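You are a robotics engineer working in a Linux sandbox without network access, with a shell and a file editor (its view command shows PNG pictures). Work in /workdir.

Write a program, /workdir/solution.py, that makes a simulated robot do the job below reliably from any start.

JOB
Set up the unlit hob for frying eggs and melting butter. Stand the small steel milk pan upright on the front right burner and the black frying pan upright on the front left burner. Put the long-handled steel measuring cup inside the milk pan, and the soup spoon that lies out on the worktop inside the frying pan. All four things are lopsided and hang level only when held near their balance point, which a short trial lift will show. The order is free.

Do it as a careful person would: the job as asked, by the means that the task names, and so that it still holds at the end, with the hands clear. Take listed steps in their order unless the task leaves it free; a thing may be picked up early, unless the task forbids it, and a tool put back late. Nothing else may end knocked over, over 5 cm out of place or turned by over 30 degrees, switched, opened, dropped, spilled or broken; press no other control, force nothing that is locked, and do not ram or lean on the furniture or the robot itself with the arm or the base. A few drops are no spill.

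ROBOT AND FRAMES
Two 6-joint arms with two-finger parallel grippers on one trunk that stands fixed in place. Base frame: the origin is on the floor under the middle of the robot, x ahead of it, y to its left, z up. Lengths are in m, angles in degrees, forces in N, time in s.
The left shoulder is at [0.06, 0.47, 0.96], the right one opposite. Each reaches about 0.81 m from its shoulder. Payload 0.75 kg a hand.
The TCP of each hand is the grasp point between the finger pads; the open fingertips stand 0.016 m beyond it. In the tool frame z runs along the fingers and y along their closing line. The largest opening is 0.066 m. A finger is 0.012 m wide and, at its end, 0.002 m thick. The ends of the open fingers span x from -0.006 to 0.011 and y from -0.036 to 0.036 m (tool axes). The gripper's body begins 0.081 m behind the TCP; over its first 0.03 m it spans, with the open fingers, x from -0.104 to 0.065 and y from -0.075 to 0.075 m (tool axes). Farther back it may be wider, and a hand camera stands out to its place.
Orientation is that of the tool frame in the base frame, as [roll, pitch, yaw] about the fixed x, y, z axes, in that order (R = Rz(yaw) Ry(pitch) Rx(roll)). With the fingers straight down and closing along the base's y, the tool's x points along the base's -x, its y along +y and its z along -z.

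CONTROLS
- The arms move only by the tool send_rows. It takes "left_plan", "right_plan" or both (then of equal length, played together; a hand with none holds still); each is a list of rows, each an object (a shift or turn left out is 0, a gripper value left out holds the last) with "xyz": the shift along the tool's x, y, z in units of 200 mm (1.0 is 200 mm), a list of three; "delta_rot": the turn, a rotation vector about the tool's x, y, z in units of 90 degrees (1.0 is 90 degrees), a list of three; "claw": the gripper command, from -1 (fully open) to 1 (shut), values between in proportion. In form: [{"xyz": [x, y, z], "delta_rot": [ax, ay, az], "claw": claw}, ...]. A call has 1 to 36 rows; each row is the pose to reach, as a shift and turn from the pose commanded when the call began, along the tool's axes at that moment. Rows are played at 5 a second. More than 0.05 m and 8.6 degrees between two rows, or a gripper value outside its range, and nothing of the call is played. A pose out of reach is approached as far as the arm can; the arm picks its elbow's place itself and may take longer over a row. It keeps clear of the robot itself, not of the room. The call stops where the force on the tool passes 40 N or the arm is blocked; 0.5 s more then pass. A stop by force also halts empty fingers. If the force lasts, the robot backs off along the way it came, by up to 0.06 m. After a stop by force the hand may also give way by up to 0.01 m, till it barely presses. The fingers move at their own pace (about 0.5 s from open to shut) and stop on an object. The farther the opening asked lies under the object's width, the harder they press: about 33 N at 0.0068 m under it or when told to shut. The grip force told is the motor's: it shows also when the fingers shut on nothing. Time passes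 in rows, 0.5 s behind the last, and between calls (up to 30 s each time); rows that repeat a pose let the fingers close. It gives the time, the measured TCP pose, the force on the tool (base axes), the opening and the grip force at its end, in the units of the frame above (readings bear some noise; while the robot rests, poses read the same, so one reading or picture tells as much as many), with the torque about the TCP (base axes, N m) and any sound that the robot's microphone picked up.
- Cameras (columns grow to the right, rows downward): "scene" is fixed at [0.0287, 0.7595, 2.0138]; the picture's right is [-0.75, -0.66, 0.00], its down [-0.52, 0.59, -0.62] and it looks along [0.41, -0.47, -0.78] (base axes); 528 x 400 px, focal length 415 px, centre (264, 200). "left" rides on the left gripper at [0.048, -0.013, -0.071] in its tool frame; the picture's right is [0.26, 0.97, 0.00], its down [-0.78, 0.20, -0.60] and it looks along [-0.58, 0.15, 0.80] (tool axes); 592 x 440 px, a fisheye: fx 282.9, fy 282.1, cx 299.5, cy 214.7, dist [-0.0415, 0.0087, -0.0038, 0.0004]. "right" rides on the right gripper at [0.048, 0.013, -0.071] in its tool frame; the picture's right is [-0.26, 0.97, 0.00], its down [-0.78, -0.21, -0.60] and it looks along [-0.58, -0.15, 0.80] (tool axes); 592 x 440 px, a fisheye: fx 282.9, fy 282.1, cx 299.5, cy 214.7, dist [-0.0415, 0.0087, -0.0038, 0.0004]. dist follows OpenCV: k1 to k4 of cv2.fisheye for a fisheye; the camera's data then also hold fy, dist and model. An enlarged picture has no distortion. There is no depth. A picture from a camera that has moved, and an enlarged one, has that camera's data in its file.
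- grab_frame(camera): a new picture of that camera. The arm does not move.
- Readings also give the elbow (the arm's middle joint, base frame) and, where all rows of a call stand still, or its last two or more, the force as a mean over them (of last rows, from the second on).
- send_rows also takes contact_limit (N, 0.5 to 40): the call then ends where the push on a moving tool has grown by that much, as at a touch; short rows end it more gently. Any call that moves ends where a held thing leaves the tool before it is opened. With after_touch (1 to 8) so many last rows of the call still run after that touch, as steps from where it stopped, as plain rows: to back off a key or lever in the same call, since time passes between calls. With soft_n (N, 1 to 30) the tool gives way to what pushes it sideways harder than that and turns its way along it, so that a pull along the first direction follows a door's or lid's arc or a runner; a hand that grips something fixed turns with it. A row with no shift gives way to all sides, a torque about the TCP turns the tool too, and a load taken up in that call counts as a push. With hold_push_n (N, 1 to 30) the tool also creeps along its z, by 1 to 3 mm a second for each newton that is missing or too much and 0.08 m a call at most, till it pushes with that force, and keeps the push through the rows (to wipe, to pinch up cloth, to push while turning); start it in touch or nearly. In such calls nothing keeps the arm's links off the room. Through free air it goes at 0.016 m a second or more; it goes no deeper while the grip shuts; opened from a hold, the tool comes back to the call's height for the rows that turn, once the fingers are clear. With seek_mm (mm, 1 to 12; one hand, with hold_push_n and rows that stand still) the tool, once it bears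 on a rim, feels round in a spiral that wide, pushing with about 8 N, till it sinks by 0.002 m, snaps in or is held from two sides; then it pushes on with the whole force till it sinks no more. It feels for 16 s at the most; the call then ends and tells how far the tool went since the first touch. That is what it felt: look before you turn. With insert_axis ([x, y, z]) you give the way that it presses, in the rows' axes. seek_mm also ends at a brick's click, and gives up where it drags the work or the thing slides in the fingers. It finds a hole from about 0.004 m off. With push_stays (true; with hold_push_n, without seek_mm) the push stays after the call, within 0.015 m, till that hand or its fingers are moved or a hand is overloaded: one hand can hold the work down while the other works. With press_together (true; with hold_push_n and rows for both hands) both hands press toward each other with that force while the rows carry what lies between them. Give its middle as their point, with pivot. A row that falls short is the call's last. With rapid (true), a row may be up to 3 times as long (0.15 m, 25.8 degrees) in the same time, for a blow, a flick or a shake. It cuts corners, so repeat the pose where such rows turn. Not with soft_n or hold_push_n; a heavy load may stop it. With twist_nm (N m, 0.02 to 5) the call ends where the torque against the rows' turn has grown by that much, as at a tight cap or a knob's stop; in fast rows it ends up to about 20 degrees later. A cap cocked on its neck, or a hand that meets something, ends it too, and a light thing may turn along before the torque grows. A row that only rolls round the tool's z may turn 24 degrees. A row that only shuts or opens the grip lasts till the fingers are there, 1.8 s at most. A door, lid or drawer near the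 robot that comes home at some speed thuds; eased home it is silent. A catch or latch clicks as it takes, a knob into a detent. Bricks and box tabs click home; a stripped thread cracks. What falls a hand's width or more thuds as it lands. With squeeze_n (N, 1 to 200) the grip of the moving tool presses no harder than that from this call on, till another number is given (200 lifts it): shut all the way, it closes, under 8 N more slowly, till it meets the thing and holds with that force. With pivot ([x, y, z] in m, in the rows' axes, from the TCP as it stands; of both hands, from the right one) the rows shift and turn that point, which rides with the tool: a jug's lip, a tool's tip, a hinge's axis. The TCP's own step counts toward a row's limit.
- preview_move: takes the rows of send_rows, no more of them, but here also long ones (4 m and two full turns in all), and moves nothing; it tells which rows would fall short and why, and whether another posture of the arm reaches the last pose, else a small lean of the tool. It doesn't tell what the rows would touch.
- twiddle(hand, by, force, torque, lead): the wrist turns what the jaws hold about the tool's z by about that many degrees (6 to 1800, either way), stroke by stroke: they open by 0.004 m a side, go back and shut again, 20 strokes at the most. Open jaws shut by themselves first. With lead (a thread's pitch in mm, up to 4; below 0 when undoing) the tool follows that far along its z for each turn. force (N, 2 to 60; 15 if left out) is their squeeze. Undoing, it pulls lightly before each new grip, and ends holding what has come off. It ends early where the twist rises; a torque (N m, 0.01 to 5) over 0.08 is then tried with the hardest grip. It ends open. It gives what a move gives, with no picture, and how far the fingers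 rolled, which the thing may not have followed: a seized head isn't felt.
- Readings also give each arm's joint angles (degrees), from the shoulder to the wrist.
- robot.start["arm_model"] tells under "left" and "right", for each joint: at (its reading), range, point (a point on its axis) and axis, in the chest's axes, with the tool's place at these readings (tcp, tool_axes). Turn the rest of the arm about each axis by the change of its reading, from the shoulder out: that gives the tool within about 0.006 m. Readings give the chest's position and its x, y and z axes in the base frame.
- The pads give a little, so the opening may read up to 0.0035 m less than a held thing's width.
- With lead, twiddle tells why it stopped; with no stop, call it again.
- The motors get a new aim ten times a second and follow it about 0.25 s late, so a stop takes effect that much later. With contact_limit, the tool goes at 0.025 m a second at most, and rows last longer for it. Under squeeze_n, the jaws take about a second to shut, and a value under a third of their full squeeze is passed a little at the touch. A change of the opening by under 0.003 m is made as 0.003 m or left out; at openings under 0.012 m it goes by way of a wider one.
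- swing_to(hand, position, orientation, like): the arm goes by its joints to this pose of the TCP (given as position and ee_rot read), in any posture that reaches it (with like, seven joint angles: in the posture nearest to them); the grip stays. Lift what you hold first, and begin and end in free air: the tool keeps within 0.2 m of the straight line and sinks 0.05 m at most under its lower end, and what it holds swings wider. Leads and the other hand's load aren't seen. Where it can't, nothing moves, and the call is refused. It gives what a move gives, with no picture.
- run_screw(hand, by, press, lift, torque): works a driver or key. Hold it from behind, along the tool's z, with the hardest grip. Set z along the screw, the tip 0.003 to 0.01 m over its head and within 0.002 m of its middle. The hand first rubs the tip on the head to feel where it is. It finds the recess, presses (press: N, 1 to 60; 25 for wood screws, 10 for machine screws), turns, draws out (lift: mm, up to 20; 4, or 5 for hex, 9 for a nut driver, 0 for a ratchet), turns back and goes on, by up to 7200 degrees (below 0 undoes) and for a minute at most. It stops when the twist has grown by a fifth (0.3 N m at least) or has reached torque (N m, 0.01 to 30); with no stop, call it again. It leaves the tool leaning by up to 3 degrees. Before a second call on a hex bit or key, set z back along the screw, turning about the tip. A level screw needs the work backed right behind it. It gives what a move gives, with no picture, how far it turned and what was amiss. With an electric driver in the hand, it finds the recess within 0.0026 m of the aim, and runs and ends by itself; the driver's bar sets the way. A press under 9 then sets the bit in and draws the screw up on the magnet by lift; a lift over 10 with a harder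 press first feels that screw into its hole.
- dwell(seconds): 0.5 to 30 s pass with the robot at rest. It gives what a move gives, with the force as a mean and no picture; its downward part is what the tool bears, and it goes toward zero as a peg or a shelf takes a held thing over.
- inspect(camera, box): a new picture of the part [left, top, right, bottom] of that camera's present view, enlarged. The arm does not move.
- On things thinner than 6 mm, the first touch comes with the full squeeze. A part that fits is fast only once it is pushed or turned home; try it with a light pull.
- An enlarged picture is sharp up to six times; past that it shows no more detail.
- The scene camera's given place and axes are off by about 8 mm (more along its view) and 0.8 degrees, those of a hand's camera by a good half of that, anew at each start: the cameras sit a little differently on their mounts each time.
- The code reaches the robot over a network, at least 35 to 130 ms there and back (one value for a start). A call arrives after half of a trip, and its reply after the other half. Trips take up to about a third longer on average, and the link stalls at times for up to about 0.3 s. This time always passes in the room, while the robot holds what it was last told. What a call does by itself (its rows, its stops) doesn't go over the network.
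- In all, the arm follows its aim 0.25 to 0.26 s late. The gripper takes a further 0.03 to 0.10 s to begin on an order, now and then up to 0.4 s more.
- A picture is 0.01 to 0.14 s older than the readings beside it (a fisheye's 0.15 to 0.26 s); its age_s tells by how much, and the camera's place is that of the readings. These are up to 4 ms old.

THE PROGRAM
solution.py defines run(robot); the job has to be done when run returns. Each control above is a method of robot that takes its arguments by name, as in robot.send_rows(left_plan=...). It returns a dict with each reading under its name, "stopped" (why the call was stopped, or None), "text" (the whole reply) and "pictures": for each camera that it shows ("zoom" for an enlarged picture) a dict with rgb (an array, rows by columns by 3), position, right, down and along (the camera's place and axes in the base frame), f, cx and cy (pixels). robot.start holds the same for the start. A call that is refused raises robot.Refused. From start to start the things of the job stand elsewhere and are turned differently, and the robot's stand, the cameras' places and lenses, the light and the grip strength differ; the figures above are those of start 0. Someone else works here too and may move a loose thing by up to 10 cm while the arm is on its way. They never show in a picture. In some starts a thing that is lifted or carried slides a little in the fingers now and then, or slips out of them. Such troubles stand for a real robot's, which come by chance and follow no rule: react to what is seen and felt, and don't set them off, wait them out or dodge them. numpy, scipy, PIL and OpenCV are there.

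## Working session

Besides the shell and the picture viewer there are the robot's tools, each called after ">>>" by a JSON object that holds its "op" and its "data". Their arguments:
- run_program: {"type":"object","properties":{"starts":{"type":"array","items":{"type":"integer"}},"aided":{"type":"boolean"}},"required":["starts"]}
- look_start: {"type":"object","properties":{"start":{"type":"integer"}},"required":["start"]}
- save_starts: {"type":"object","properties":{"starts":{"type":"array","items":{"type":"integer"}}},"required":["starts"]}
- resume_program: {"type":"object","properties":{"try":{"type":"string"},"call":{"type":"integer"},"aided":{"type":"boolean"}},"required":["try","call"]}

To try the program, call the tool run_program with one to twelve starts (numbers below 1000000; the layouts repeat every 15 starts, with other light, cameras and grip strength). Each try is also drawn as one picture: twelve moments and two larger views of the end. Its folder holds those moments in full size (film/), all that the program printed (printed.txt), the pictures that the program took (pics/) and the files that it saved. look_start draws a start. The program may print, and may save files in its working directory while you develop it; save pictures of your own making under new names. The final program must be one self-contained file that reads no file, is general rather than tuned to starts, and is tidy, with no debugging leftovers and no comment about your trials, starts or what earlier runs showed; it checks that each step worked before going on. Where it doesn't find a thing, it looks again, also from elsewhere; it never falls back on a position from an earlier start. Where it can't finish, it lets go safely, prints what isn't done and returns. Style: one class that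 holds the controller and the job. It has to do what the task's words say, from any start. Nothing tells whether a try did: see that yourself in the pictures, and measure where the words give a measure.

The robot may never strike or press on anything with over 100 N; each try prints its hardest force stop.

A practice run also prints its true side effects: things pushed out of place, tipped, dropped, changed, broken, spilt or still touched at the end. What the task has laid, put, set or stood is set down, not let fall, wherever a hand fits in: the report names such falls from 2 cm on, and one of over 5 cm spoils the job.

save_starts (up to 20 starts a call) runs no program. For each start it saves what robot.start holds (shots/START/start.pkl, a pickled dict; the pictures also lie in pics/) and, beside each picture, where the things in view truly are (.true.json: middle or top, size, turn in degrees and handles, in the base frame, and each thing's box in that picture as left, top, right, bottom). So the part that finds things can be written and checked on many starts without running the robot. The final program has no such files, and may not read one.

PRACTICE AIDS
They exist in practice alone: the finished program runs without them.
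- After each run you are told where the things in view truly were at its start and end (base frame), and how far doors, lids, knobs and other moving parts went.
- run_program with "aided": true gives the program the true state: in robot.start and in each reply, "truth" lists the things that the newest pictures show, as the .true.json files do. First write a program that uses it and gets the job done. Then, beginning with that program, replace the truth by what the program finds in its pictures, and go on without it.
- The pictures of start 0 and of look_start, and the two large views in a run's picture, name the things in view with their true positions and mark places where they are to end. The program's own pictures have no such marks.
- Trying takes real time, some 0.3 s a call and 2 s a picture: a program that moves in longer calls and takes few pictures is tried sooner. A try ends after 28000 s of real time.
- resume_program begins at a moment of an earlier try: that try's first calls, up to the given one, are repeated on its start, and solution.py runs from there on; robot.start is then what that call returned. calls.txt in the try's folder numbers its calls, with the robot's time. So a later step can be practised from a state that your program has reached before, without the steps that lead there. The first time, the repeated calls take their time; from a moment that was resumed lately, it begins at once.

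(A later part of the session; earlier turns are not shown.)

```bash
cd /workdir && sed -e 's/ cpu.*//' runs/031_start1089/say.txt | cut -c1-230 | head -75
```

```text
    fix 1 [-25.5 -0.0 3.9 | 4.6 -4.0 -1.0] mount [3.2 -1.6 0.8 | -0.4 -0.2 0.0]
    fix 2 [-6.4 16.3 -2.6 | -0.8 0.2 0.6] mount [6.2 -1.5 -3.0 | 0.1 -0.6 0.0]
    fix 3 [1.2 4.1 3.0 | 0.3 -0.1 1.8] mount [9.5 -2.7 -5.8 | 0.2 -0.4 0.0]
    fix 4 [-1.6 5.9 -2.1 | 0.4 0.4 -0.6] mount [9.6 -1.6 -7.1 | 0.2 -0.4 0.1]
    fix 5 [-1.2 -2.8 -3.4 | -0.1 -0.2 0.3] mount [10.3 -0.4 -6.4 | 0.2 -0.4 0.0]
  < search frying pan ok [[0.58, 0.24, 0.24], [0.43, 0.39, 0.38]] #25 err [0.2, 0.8, 0.0] yaw -0.1 tilt 0.0/0 truth [0.5, 0.547, 0.948, 90.0, 0.91, 0.986] 
  < search soup spoon ok [[0.6, 0.22, 0.3], [0.47, 0.44, 0.44]] #25 err [-1.5, 0.8, 0.0] yaw 1.0 tilt 0.0/0 truth [0.298, 0.609, 0.919, -79.0, 0.91, 0.928] 
 > try_to_place frying pan
PLAN frying pan r 0.110 az   35 tilt 33 yaw   90>  90 cost 0.78
 > reach frying pan
      grip 0.028 #26 t 40 at [0.3775, 0.4537, 1.1232] lag [0.5 0.3 3.5 | -0.0 -0.6 0.0] F [-4.2, 0.1, -1.1] open 0.0279
      play 14 #27 t 43 at [0.4029, 0.5941, 1.0028] lag [0.8 0.4 -0.1 | -0.2 -0.2 0.3] F [2.8, 1.9, 6.6] open 0.0279 
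      play 2 #28 t 44 at [0.4036, 0.5949, 0.9866] lag [0.4 -0.4 0.5 | -0.2 -0.3 0.1] F [1.5, 2.9, 7.3] open 0.0279 
      play 1 #29 t 45 at [0.4035, 0.5937, 0.9857] lag [0.0 -0.2 9.2 | 0.7 -1.2 0.1] F [10.9, 7.2, 2.5] open 0.0279 
      play 1 #30 t 46 at [0.4034, 0.5937, 0.9857] lag [0.4 0.5 14.2 | 1.3 -1.8 0.2] F [2.3, 0.4, -6.2] open 0.0279 
      play 1 #31 t 46 at [0.4026, 0.5939, 0.9883] lag [1.2 0.9 16.1 | 1.6 -2.2 0.0] F [2.5, 2.0, -5.9] open 0.0279 
  < track frying pan ok [0.65] #33 err [-1.0, -0.5, 2.3] yaw 0.5 tilt 0.0/0 truth [0.5, 0.547, 0.948, 90.0, 0.91, 0.986] 
      play 2 #34 t 48 at [0.4081, 0.5836, 0.9778] lag [0.9 -1.8 10.4 | 0.8 -1.9 0.2] F [11.5, 10.8, 2.2] open 0.0279 
      play 2 #35 t 49 at [0.41, 0.5809, 0.9746] lag [0.9 -1.4 1.6 | -0.3 -0.5 0.0] F [1.7, 2.9, 5.2] open 0.0279 
      play 3 #36 t 50 at [0.4174, 0.5689, 0.9523] lag [0.5 -1.6 -0.3 | -0.4 -0.3 0.0] F [2.6, 3.3, 7.4] open 0.0279 
      play 1 #37 t 51 at [0.4183, 0.5681, 0.9488] lag [0.6 -1.2 -0.1 | -0.2 -0.1 0.2] F [0.5, 1.9, 6.0] open 0.0279 
  < track frying pan ok [0.67] #39 err [-1.3, -1.2, 1.6] yaw 0.2 tilt 0.0/0 truth [0.5, 0.547, 0.948, 90.0, 0.91, 0.986] 
      play 2 #40 t 52 at [0.421, 0.563, 0.9382] lag [1.0 -1.4 0.1 | -0.3 -0.2 0.1] F [2.0, 2.1, 7.1] open 0.0279 
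  < reach frying pan ok [] #40 err [-1.3, -1.2, 1.6] yaw 0.2 tilt 0.0/0 truth [0.5, 0.547, 0.948, 90.0, 0.91, 0.986] 
 > lift frying pan
      grip 0 #41 t 53 at [0.4216, 0.562, 0.9368] lag [0.4 -0.6 1.3 | 0.4 -0.3 -0.4] F [1.7, 1.8, 7.3] open 0.0033
      play 3 #42 t 54 at [0.417, 0.5624, 0.9451] lag [5.4 0.1 26.2 | 1.4 -3.6 0.3] F [-0.6, -0.6, -16.4] open 0.0033 
      play 2 #43 t 56 at [0.4184, 0.5636, 0.9619] lag [4.3 -0.7 26.0 | 1.5 -3.7 0.2] F [0.5, 0.6, -17.7] open 0.0033 
  < firmly_held frying pan ok [0.62, 0.41, 0.62, 0.4, 0.56] #45 err [-1.5, -1.2, 1.7] yaw 0.4 tilt 1.1/2 truth [0.498, 0.544, 0.971, 87.0, 0.928, 1.013] slide -0 droop [-0.0, 0.0, 4.0]
  < lift frying pan ok [] #45 err [-1.5, -1.2, 1.7] yaw 0.4 tilt 1.1/2 truth [0.498, 0.544, 0.971, 87.0, 0.928, 1.013] slide -0 droop [-0.0, 0.0, 4.0]
 > carry frying pan
      play 3 #46 t 57 at [0.4176, 0.5481, 0.9998] lag [2.8 -2.8 26.1 | 1.0 -3.5 -0.1] F [0.7, 0.5, -16.3] open 0.0033 
  < firmly_held frying pan ok [0.6] #48 err [-0.5, -0.7, 2.7] yaw 1.5 tilt 0.8/1 truth [0.497, 0.529, 1.01, 87.0, 0.97, 1.05] slide -1 droop [-1.0, 1.0, 3.0]
      play 3 #49 t 59 at [0.4268, 0.5137, 1.0151] lag [-1.4 -5.4 15.6 | 0.5 -2.4 -0.8] F [14.6, 10.4, -0.3] open 0.0057 
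  < firmly_held frying pan FAIL [0.21, 0.23, 0.24, 0.18, 0.27, 0.21, 0.3, 0.26, 0.28, 0.19, 0.21, 0.09, 0.16] #51 err [-8.8, 7.1, 38.0] yaw 4.7 tilt 1.2/15 truth [0.514, 0.486, 0.992, 84.0, 0.895, 1.089] slide -1 droop [-1.0, 1.0,
      play 3 #52 t 61 at [0.4304, 0.4913, 1.0055] lag [-0.2 -19.8 17.9 | -0.8 -2.8 -2.0] F [13.1, 19.2, 1.4] open 0.0039 
  < firmly_held frying pan ok [0.32, 0.33, 0.43, 0.24, 0.42, 0.29, 0.28, 0.29, 0.16, 0.19, 0.25, 0.2, 0.18] #54 err [-4.3, -9.9, 30.5] yaw 5.0 tilt 1.2/11 truth [0.518, 0.464, 0.985, 86.0, 0.904, 1.067] slide 0 droop [-0.0, -0.0, 
      play 3 #55 t 64 at [0.4344, 0.4549, 1.0062] lag [2.8 -21.3 22.0 | -1.3 -3.6 -2.4] F [-3.3, 19.5, -6.1] open 0.0045 
  < firmly_held frying pan ok [0.33, 0.29, 0.45, 0.25, 0.39, 0.38, 0.31, 0.29, 0.27, 0.22, 0.29, 0.2, 0.2] #57 err [11.0, -51.1, 29.6] yaw -2.9 tilt 2.4/11 truth [0.522, 0.432, 0.987, 89.0, 0.905, 1.069] slide 0 droop [-2.0, 0.0, 
      play 3 #58 t 66 at [0.4402, 0.4014, 1.0155] lag [0.7 -5.5 14.9 | -0.4 -2.4 -0.1] F [10.8, 2.2, -0.1] open 0.0039 
  < firmly_held frying pan ok [0.33, 0.29, 0.22, 0.25, 0.35, 0.25, 0.34, 0.34, 0.36, 0.19, 0.3, 0.17, 0.23] #60 err [-4.0, -42.9, 24.7] yaw 14.1 tilt 3.3/8 truth [0.541, 0.375, 1.003, 76.0, 0.943, 1.063] slide 1 droop [-3.0, -4.0,
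      play 3 #61 t 68 at [0.4423, 0.3617, 1.0128] lag [6.4 -2.6 13.1 | -0.9 -2.1 0.3] F [-16.9, 0.6, -2.6] open 0.0042 
  < firmly_held frying pan ok [0.38, 0.39, 0.25, 0.32, 0.29, 0.28, 0.37, 0.38, 0.3, 0.22, 0.24, 0.13, 0.15] #63 err [3.0, -45.4, 25.4] yaw 10.5 tilt 2.5/10 truth [0.542, 0.336, 0.997, 75.0, 0.923, 1.07] slide -1 droop [-4.0, -0.0,
      play 4 #64 t 71 at [0.4452, 0.302, 1.0039] lag [5.0 -2.3 16.6 | -0.6 -2.5 0.4] F [-13.2, 4.0, -3.5] open 0.0036 
  < firmly_held frying pan ok [0.49, 0.5, 0.35, 0.39, 0.3, 0.29, 0.4, 0.41, 0.36, 0.2, 0.27, 0.14, 0.17] #66 err [2.1, -47.4, 20.5] yaw 10.5 tilt 2.0/8 truth [0.547, 0.284, 0.993, 80.0, 0.922, 1.063] slide -0 droop [-5.0, 0.0, 4.0
      play 2 #67 t 74 at [0.4465, 0.2844, 1.0084] lag [6.4 -2.6 16.1 | -0.9 -2.8 0.2] F [-15.8, 3.9, -2.9] open 0.0036 
  < firmly_held frying pan ok [0.44, 0.47, 0.36, 0.33, 0.31, 0.29, 0.32, 0.34, 0.3, 0.28, 0.21, 0.14, 0.26] #69 err [-2.3, -44.8, 18.1] yaw 15.1 tilt 2.8/7 truth [0.549, 0.266, 0.999, 79.0, 0.935, 1.064] slide 0 droop [-5.0, 0.0, 
  < carry frying pan ok [] #69 err [-2.3, -44.8, 18.1] yaw 15.1 tilt 2.8/7 truth [0.549, 0.266, 0.999, 79.0, 0.935, 1.064] slide 0 droop [-5.0, 0.0, -1.0]
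 > set_down frying pan
      play 2 #70 t 76 at [0.4569, 0.2818, 1.0085] lag [5.3 -0.9 15.9 | -0.9 -2.2 0.2] F [-18.1, 2.0, -3.6] open 0.0036 
      play 2 #71 t 77 at [0.4574, 0.2822, 0.9999] lag [2.9 -0.1 8.1 | -0.8 -1.2 0.3] F [1.2, 0.3, 4.4] open 0.0036 
      play 1 #72 t 78 at [0.4576, 0.2821, 0.9954] lag [2.2 0.6 3.1 | -0.6 -0.5 0.6] F [0.9, -0.3, 6.4] open 0.0030 
      play 1 #73 t 79 at [0.4582, 0.2828, 0.9893] lag [1.1 0.6 2.0 | -0.5 0.1 0.6] F [-3.1, -0.5, 5.2] open 0.0024 
      play 1 #74 t 80 at [0.4578, 0.2832, 0.9873] lag [0.5 0.8 -1.4 | -0.1 0.4 0.7] F [-1.8, 1.2, 6.7] open 0.0024 
      play 1 #75 t 80 at [0.4576, 0.2833, 0.9857] lag [0.1 0.8 -4.7 | 0.0 1.0 0.7] F [2.3, -0.1, 10.0] open 0.0024 
      play 1 #76 t 81 at [0.4571, 0.2832, 0.9834] lag [0.1 1.2 -7.2 | 0.2 1.2 0.9] F [-0.2, 1.0, 12.7] open 0.0027 
      play 1 #77 t 82 at [0.4568, 0.2832, 0.9826] lag [0.4 1.4 -8.7 | 0.3 1.4 1.0] F [-1.8, 1.9, 13.2] open 0.0027 
  < set_down frying pan ok [] #77 err [0.8, -47.2, 1.3] yaw 14.8 tilt 0.7/11 truth [0.555, 0.262, 0.993, 75.0, 0.915, 1.071] slide 0 droop [-5.0, 0.0, -1.0]
  before opening frying pan [0.555, 0.262, 0.993] 75.0 tilt 11 #78 t 82 at [0.4568, 0.2832, 0.9826] lag [0.4 1.4 -8.7 | 0.3 1.4 1.0] F [-1.8, 1.9, 13.2] open 0.0027
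  before opening soup spoon [0.298, 0.609, 0.919] -79.0 tilt 0 #78 t 82 at [0.4568, 0.2832, 0.9826] lag [0.4 1.4 -8.7 | 0.3 1.4 1.0] F [-1.8, 1.9, 13.2] open 0.0027
      grip 0.028 #79 t 83 at [0.4573, 0.2842, 0.9738] lag [-0.0 0.5 0.1 | 0.1 -0.2 0.1] F [1.4, -1.8, 5.4] open 0.0279
      play 7 #80 t 85 at [0.4341, 0.316, 1.018] lag [0.7 0.8 19.3 | -0.7 -2.6 0.1] F [0.8, -1.8, -8.4] open 0.0276 
  < search frying pan ok [[], [0.48, 0.36, 0.21]] #82 err [22.6, -53.3, 0.0] yaw 0.3 tilt 0.0/0 truth [0.549, 0.269, 0.995, 76.0, 0.957, 1.033] 
  < try_to_place frying pan ok [] #82 err [22.6, -53.3, 0.0] yaw 0.3 tilt 0.0/0 truth [0.549, 0.269, 0.995, 76.0, 0.957, 1.033] 
 > try_to_place soup spoon
PLAN soup spoon r 0.050 az    0 tilt 25 yaw  102> 121 cost 0.47
 > reach soup spoon
      grip 0.038 #83 t 87 at [0.4348, 0.3168, 1.0197] lag [-0.1 -0.0 17.5 | -0.3 -2.4 0.1] F [7.4, -2.1, -6.1] open 0.0378
      play 23 #84 t 92 at [0.279, 0.6251, 1.0057] lag [1.8 2.3 2.4 | 0.3 -0.6 -0.1] F [-5.5, -7.3, -0.8] open 0.0378 
      play 2 #85 t 93 at [0.2813, 0.6297, 0.9916] lag [0.5 -0.9 -1.1 | 0.1 0.1 -0.1] F [0.8, 3.2, 7.4] open 0.0378 
  < track soup spoon ok [0.56] #87 err [18.4, -50.9, 2.3] yaw 0.8 tilt 0.0/0 truth [0.298, 0.609, 0.919, -79.0, 0.91, 0.928] 
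      play 3 #88 t 94 at [0.2817, 0.6199, 0.9709] lag [0.1 -2.2 4.4 | 0.8 -0.8 -0.3] F [6.5, 9.7, 3.6] open 0.0378 
      play 3 #89 t 96 at [0.2838, 0.6075, 0.9501] lag [0.4 -2.4 2.2 | 0.5 -0.5 0.0] F [4.5, 7.0, 4.6] open 0.0378 
      play 1 #90 t 97 at [0.2842, 0.6051, 0.9426] lag [0.3 -1.4 0.2 | -0.0 -0.1 0.4] F [1.5, 3.5, 6.5] open 0.0378 
  < track soup spoon FAIL [0.06] #92 err [9.2, 4.1, 2.3] yaw 0.8 tilt 0.0/0 truth [0.307, 0.554, 0.919, -79.0, 0.91, 0.928] 
```

View /workdir/runs/031_start1089/film.png

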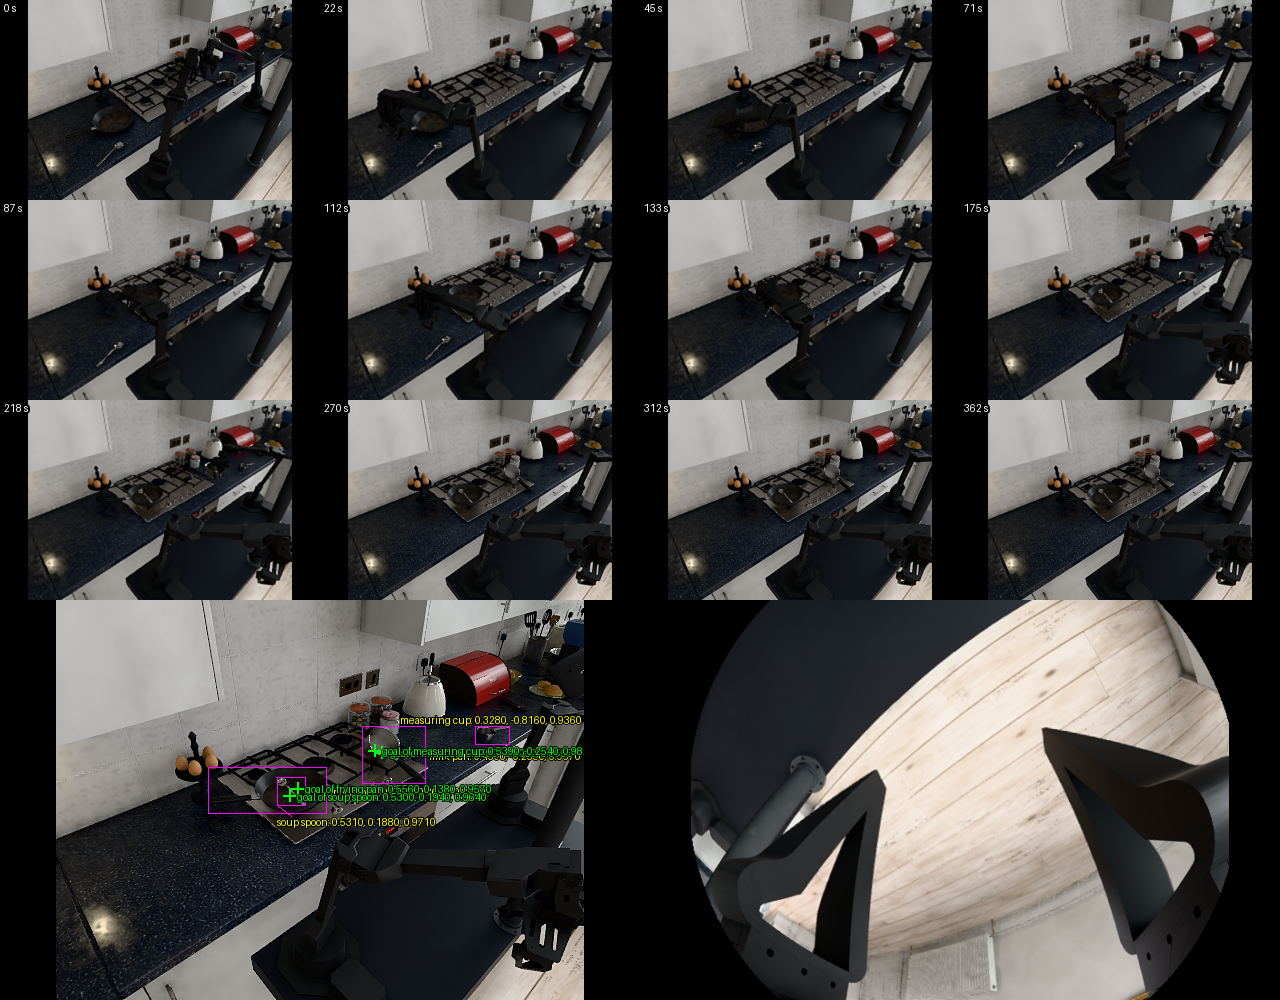

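```bash
cd /workdir; ls; wc -l src/*.py; cat build.sh final.sh
```

```text
__pycache__
build.sh
dev
final.sh
old
pics
runs
shots
solution.py
src
start0
summ.py
  508 src/a_geom.py
  232 src/a_plan.py
  288 src/b_core.py
  106 src/c_plan.py
  392 src/d_job.py
   26 src/dev_tools.py
    4 src/e_run.py
   19 src/exp1.py
   55 src/exp2.py
   24 src/prov_roll.py
   28 src/provoke.py
   73 src/trace.py
 1755 total
#!/bin/bash
cd /workdir/src
cat a_geom.py a_plan.py b_core.py c_plan.py d_job.py dev_tools.py trace.py "$@" > ../solution.py
python3 -m pyflakes ../solution.py 2>/dev/null | head; python3 -c "import sys; sys.path.insert(0,'..'); import solution"
#!/bin/bash
cd /workdir/src; cat a_geom.py a_plan.py b_core.py c_plan.py d_job.py e_run.py > ../solution.py; cd ..; python3 -c "import solution"; md5sum solution.py
```

```bash
cd /workdir; cat src/d_job.py
```

```text
    # ------------------------------------------------------------ looking for things

    def middle(self, name):
        """The middle of a thing with its handle, where it was last seen."""
        shape = SHAPES[name]
        return apply(self.things[name], ((shape["handle"][-1][0] - shape["rim"][0]) / 2, 0, 0))

    def note(self, name, pose):
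        self.things[name] = pose
        self.in_doubt.discard(name)

    def over_supports(self, pose):
        x, y, _ = apply(np.linalg.inv(self.hob), pose[:3, 3])
        front, back, right, left, _ = SUPPORTS
        return front < x < back and right < y < left

    def level_under(self, pose):
        return GRATE if self.over_supports(pose) else WORKTOP

    def has_footing(self, pose):
        return abs(pose[2, 3] - self.level_under(pose)) < 0.01

    def close_up(self, name, margin=0.02):
        points = apply(self.things[name], thing_points(SHAPES[name]))
        return self.scene_close_up(np.vstack([points + shift for shift in circle(margin, 0, 4)]))

    def survey(self, hand):
        """Pictures of the hand's side of the worktop, from postures that also calibrate its arm."""
        side, front, views = SIDE[hand], self.hob[0, 3] + COUNTER_FRONT, []
        aside = next(self.sidesteps[hand])
        self.rise(hand)
        for x, y, z, yaw, lean in SURVEY:
            self.swing(hand, hand_pose((front + x, side * (y + aside), z), side * yaw, lean))
            views.append(self.hand_view(hand, calibrate=True))
        return [self.corrected(hand, view) for view in views]

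    def look_around(self, hand, spot):
        """Two pictures of a spot from different sides."""
        away = spot - SHOULDER[hand]
        distance, views = np.hypot(*away[:2]), []
        lean = np.interp(distance, (0.5, 0.62), (0, 20))
        for aside in (-0.5, 0.5):
            facing = np.arctan2(away[1], away[0]) + aside
            x, y, _ = spot - np.clip(distance - 0.25, 0.03, 0.12) * heading(facing)
            self.travel(hand, hand_pose((x, y, WORKTOP + 0.2), np.degrees(facing), lean))
            views.append(self.hand_view(hand, calibrate=True))
        return views

    def search(self, name, views, low, high, fallen=False):
        """Looks for a thing between two corners and keeps its pose; tells if it is there.

        One that may have fallen is also looked for in its pan, and leaning on the hob.
        """
        model = views, SHAPES[name], self.outlines[name]
        # Burners and bars look much like a bowl and its handle, so there it takes a better score.
        expected = fallen or (name in self.things and self.over_supports(self.things[name]))
        fits = [(score - handicap, pose)
                for level, handicap in ((WORKTOP, 0.0), (GRATE, 0.0 if expected else 0.15))
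                for score, pose in search_outline(*model, low, high, [make_pose(level * UP)],
                                                  possible=self.has_footing)]
        if fallen and HOLDER.get(name) in self.things:
            pan = self.things[HOLDER[name]][:3, 3]
            (radius, floor), (height, pitch) = SHAPES[HOLDER[name]]["floor"], IN_PAN[name]
            plane = make_pose((pan[2] + floor + height) * UP)
            fits += search_outline(*model, pan[:2] - radius, pan[:2] + radius, [plane], pitch)
        if fallen and all(score < CERTAIN for score, _ in fits):
            planes = list(leaning_planes(self.hob, SIDE[HAND[name]]))
            fits += [(score, pose) for score, pose in search_outline(*model, low, high, planes)
                     if apply(pose, thing_points(SHAPES[name]))[:, 2].min() > WORKTOP - 0.01]
        score, pose = max(fits, key=lambda fit: fit[0], default=(0.0, None))
        if score >= FOUND:
            self.note(name, pose)
        return score >= FOUND

    def look_for(self, name):
        """Finds a thing again: near its last place, or else anywhere on its side."""
        hand = HAND[name]
        self.grip(hand, FULL_OPENING)
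        if name in self.things:
            spot = self.things[name][:2, 3]
            views = self.look_around(hand, self.middle(name)) + self.close_up(name, 0.12)
            if self.search(name, views, spot - 0.15, spot + 0.15, True):
                return True
        views = self.survey(hand)
        self.park(hand)
        return self.search(name, views + [self.scene_mosaic()], *self.side_of(name))

    def track(self, name, views, guess, slack):
        """Refits a thing close to a guess of its pose; tells if it is there."""
        pose = fit_outline(views, self.outlines[name], guess, slack)
        there = visible_score(views, self.outlines[name], pose) >= TRACKED
        if there:
            self.note(name, pose)
        return there

    def glance(self, name, margin=0.02):
        """A thing from the scene camera and from close by, where its edges may lie farther off."""
        view = self.hand_view(HAND[name])
        view.edges = [blur(part, 2.0) for part in edge_field(view.grey, 1.5)]
        return [view] + self.close_up(name, margin)

    def confirm(self, name, views):
        """Measures a thing where it was set down; it stays in doubt if it isn't seen there."""
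        self.in_doubt.add(name)
        if name in HOLDER:
            return self.track(name, views, self.things[name], LEANING)
        spot = self.things[name][:2, 3]
        return self.search(name, views, spot - 0.03, spot + 0.03)

    def stands_still(self, name):
        """Tells if a pan is where it was, or at least isn't seen anywhere else near by."""
        before, views = self.things[name], self.glance(name, 0.1)
        if visible_score(views, self.outlines[name], before) < FOUND:
            self.search(name, views, before[:2, 3] - 0.12, before[:2, 3] + 0.12)
        if np.linalg.norm(gap(before, self.things[name])[:3]) > 0.012:
            self.in_doubt.add(name)
        return name not in self.in_doubt

    # ------------------------------------------------------------ handling

    def travel(self, hand, target):
        """Takes the empty hand to a pose, over whatever is in the way."""
        if self.true_pose(hand)[0, 3] < 0.15:
            self.swing(hand, hand_pose((0.30, SIDE[hand] * 0.42, 1.14)))
        start, points = self.true_pose(hand), hand_points(self.opening(hand))
        spin = min(spins_between(start, target), key=lambda spin: 0.01 * abs(spin)
                   + arm_strain(hand, glide(start, target, spin, 40)).max())
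        way = self.route(start, target, spin, points, (), np.r_[HOB_BLOCKS, BACK_BLOCKS], 0.025)
        return self.follow(hand, [*way, target], 0.14)

    def rise(self, hand):
        """Takes the empty hand up and toward its shoulder, from where it can swing freely."""
        pose = self.true_pose(hand)
        if pose[2, 3] < WORKTOP + 0.2 or pose[0, 3] > 0.45:
            away = pose[:3, 3] - SHOULDER[hand]
            facing = np.arctan2(away[1], away[0])
            position = SHOULDER[hand] + 0.32 * heading(facing) + 0.18 * UP
            self.travel(hand, hand_pose(position, np.degrees(facing)))

    def reach(self, name, grasp):
        """Brings the open fingers round a thing; tells if it was still there to be gripped."""
        hand, planned = HAND[name], self.things[name]
        self.grip(hand, grasp.opening)
        if self.travel(hand, backed(self.gripping_pose(name, grasp), STAND_OFF)):
            return False
        for distances in ((STAND_OFF,), (0.04, 0.012)):
            gripping = self.gripping_pose(name, grasp)
            if any(self.move(hand, backed(gripping, distance)) for distance in distances):
                return False
            if not self.track(name, self.glance(name), planned, RELATIVE):
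                return False
        return not self.move(hand, self.gripping_pose(name, grasp), 0.002, patience=0.006)

    def pinches(self):
        """Tells by the fingers' opening if the load is between them."""
        return 0.0006 < self.opening(HAND[self.load.name]) < self.load.grasp.width + 0.008

    def holds(self):
        """Tells if the load may still be held: a spoon that rolls onto its side can't be felt."""
        return self.pinches() or self.load.name == "soup spoon"

    def measure_load(self):
        """Refits the load in the fingers, where it may have turned or slid; tells if it is seen."""
        load, hand = self.load, self.true_pose(HAND[self.load.name])
        self.things[load.name] = hand @ load.held
        if load.name == "soup spoon":    # too slender to be measured between the fingers
            return False
        score, pose, shifted = fit_hanging(self.glance(load.name), self.outlines[load.name],
                                           hand, load.seat, load.score == 0)
        if score < max(TRACKED, 0.5 * load.score):
            return False
        self.things[load.name], load.held, load.score = pose, np.linalg.inv(hand) @ pose, score
        if shifted:
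            load.seat = load.held
        return True

    def droop(self):
        """The turn of the load in the fingers since it was gripped, about the tool's axes."""
        return gap(self.load.gripped, self.load.held)[3:]

    def firmly_held(self):
        """Tells if the load is still deep in the fingers and hangs nearly level."""
        load = self.load
        if not self.holds() or (not self.measure_load() and load.name not in HOLDER):
            return False
        slide = apply(load.held - load.gripped, load.grasp.contact)[2]
        return self.pinches() and slide < 0.012 and np.linalg.norm(self.droop()) < load.leeway

    def over_bare_worktop(self):
        """Tells if the load could be set straight down where it hangs, and be gripped there."""
        thing, points = self.things[self.load.name], thing_points(SHAPES[self.load.name])
        below = level_pose(*thing[:2, 3], WORKTOP, yaw_of(thing))
        room = 0.04 if self.load.name in HOLDER else 0.0
        return self.clearance(apply(below, points), self.load.cargo) > room

    def hand_on_load(self):
        """The hand's pose in an upright frame under the load's rim, at its lowest point.

        The hand turns to set a drooping load level, but by LEVELLING at most.
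        """
        droop, shape = self.droop(), SHAPES[self.load.name]
        rest = max(np.linalg.norm(droop) - LEVELLING, 0)
        hand = np.linalg.inv(nudge(self.load.held, np.r_[0, 0, 0, -rest * unit(droop)]))
        x, y, _ = apply(hand @ self.load.held, shape["rim"][1] * UP)
        lowest = apply(hand @ self.load.held, thing_points(shape))[:, 2].min()
        return make_pose((-x, -y, -lowest)) @ hand

    def lift(self, name, grasp):
        """Grips a thing and makes a short trial lift; tells if it hangs level in the fingers."""
        hand, origin = HAND[name], self.things[name]
        held = np.linalg.inv(self.true_pose(hand)) @ origin
        # Its pose in the hand: as gripped, as it sat after its last slip, and as it is held now.
        self.load = SimpleNamespace(name=name, grasp=grasp, origin=origin, cargo=self.cargo(name),
                                    gripped=held, seat=held, held=held,
                                    score=0, leeway=np.radians(15))
        self.grip(hand, 0, rows=4)
        height = self.true_pose(hand)[2, 3] + TRIAL_LIFT
        for _ in range(4):
            missing = height - self.true_pose(hand)[2, 3]
            if not self.pinches():
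                return False
            if missing > 0.004 and self.correct(hand, np.r_[missing * UP, 0, 0, 0]):
                return False
        return self.firmly_held()

    def carry(self, goal, hop, spin):
        """Carries the load low and level to `hop` above a goal, leg by leg; tells if it got there.

        If the load shifts in the fingers, it stops short, but only where it can be set down.
        """
        name, hand = self.load.name, HAND[self.load.name]
        if name in HOLDER:
            self.load.leeway = np.radians(60)
        now = self.true_pose(hand) @ np.linalg.inv(self.hand_on_load())
        start, end = level_pose(*now[:3, 3], yaw_of(now)), raised(goal, hop)
        spin = min(spins_between(start, end), key=lambda way_round: abs(way_round - spin))
        points = np.r_[thing_points(SHAPES[name]),
                       apply(self.hand_on_load(), hand_points(self.opening(hand)))]
        way = self.route(start, end, spin, points, self.load.cargo)
        for leg in legs_of(np.concatenate([[now], way, [end]])):
            if self.follow(hand, leg @ self.hand_on_load(), 0.08):
                return False
            if not self.firmly_held() and (self.over_bare_worktop() or not self.holds()):
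                return False
        return True

    def lower(self, bottom):
        """Lowers the hand to a pose, or till its load stands; gives the height that is left.

        A standing load shows in steps that the hand doesn't follow. So does the joints' friction,
        which is why it takes more of them the higher the hand still is.
        """
        hand, unfollowed = HAND[self.load.name], 0.0
        height = self.true_pose(hand)[2, 3] - bottom[2, 3]
        for _ in range(24):
            if height < 0.0015 or unfollowed > 0.008 + min(height, 0.025) or not self.holds():
                break
            error = gap(self.true_pose(hand), bottom)
            step = min(np.clip(height / 2, 0.005, 0.015), height)
            stopped = self.correct(hand, np.r_[0.6 * error[:2], -step, 0.5 * error[3:]])
            sunk = height - (self.true_pose(hand)[2, 3] - bottom[2, 3])
            height -= sunk
            unfollowed = 0.0 if sunk > 0.6 * step else unfollowed + step - sunk
            if stopped:
                break
        self.things[self.load.name] = self.true_pose(hand) @ self.load.held
        return height

    def set_down(self, goal):
        """Lowers the load onto its goal; tells if it can be let go there."""
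        name, hand = self.load.name, HAND[self.load.name]
        goal = raised(goal, -0.001 if name in HOLDER else -0.003)
        bottom = goal @ self.hand_on_load()
        above = raised(bottom, max(self.true_pose(hand)[2, 3] - bottom[2, 3], 0))
        if self.move(hand, above, 0.004) or (self.lower(bottom) > 0.014 and name in HOLDER):
            return False
        if np.linalg.norm(self.droop()) > LEVELLING:
            # It stands on one edge by now, and rights itself in the fingers as the hand sinks on.
            self.load.held = self.load.gripped
            self.lower(goal @ self.hand_on_load())
        return self.holds()

    def give_up_load(self):
        """Sets the load down at once; a small thing is first taken back to where there is room."""
        if self.load.name in HOLDER and self.holds() and not self.over_bare_worktop():
            self.carry(self.load.origin, TRIAL_LIFT, 0.0)
        hand = self.true_pose(HAND[self.load.name])
        thing = hand @ self.load.held
        self.lower(raised(hand, self.level_under(thing) - 0.003 - thing[2, 3]))

    def let_go(self, hand, opening):
        """Opens the fingers and draws them back along themselves."""
        self.load = None
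        self.grip(hand, opening, rows=3)
        pose = self.true_pose(hand)
        self.follow(hand, [pose, backed(pose, STAND_OFF)], 0.06)

    # ------------------------------------------------------------ the job

    def in_place(self, name):
        """Tells if a pan was last seen upright on its burner, or a small thing inside its pan."""
        holder = HOLDER.get(name)
        if name in self.in_doubt or holder in self.in_doubt:
            return False
        pose = self.things[name]
        if holder is None:
            offset = pose[:3, 3] - self.burner(HAND[name])[:3, 3]
            return np.linalg.norm(offset) < 0.02 and tilt_of(pose) < 6
        middle = self.middle(name) if name == "soup spoon" else pose[:3, 3]
        x, y, z = apply(np.linalg.inv(self.things[holder]), middle)
        return np.hypot(x, y) < 0.45 * SHAPES[holder]["floor"][0] and z < 0.025

    def try_to_place(self, name):
        """One go at taking a thing to its goal; unless it is then seen there, it is in doubt."""
        hand, cargo, plan = HAND[name], self.cargo(name), self.plan(name)
        placed = False
        if plan is not None:
            placed = (self.reach(name, plan.grasp) and self.lift(name, plan.grasp)
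                      and self.carry(plan.goal, hop_height(name), plan.spin)
                      and (name not in HOLDER or self.stands_still(HOLDER[name]))
                      and self.set_down(plan.goal))
            if self.load and not placed:
                self.give_up_load()
                # The next go prefers a grasp nearer to the balance point.
                for grasp in self.grasps[name]:
                    grasp.cost += 5 * grasp.lever
            plan.grasp.cost += 0.1
            self.let_go(hand, plan.grasp.release if placed else plan.grasp.opening)
        self.in_doubt.update(cargo)
        return placed and self.confirm(name, self.glance(name))

    def serve(self, hand):
        """Puts the pan of this side on its burner, and then the small thing into it."""
        names, lost = things_of(hand), set()
        for _ in range(8):
            for name in names:
                if name in self.in_doubt - lost and not self.look_for(name):
                    lost.add(name)
            waiting = [name for name in names if not self.in_place(name)]
            if not waiting or waiting[0] in lost:
                break
            self.try_to_place(waiting[0])
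        self.rise(hand)
        self.park(hand)

    def look_at_hob(self):
        """Finds the hob and maps the worktop; gives the scene picture, or None without a hob."""
        for turned_out in (False, True, False):
            for hand, side in SIDE.items():
                if turned_out:
                    self.swing(hand, hand_pose((0.24, side * 0.70, 1.14)))
                else:
                    self.park(hand)
            scene = self.scene_mosaic()
            if self.find_hob(scene):
                self.map_worktop(scene)
                return scene
        return None

    def set_up_hob(self):
        """Serves both sides, then checks all four things and puts right what is amiss."""
        scene = self.look_at_hob()
        if scene is None:
            print("The hob wasn't found.")
            return
        for hand in SIDE:
            views = self.survey(hand) + [scene]
            for name in things_of(hand):
                self.search(name, views, *self.side_of(name))
            self.serve(hand)
        for _ in range(2):
            for name in [name for name in HAND if self.in_place(name)]:
                self.confirm(name, self.close_up(name))
            hands = [hand for hand in SIDE if not all(map(self.in_place, things_of(hand)))]
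            if not hands:
                break
            for hand in hands:
                self.serve(hand)

    def run(self):
        try:
            self.set_up_hob()
        except self.robot.Refused as refusal:
            print("A call was refused:", refusal)
            if self.load:
                self.in_doubt.add(self.load.name)
                self.give_up_load()
                self.let_go(HAND[self.load.name], self.load.grasp.opening)
        for name in HAND:
            if not self.in_place(name):
                print("Not done: the", name, "isn't seen in its place.")
```

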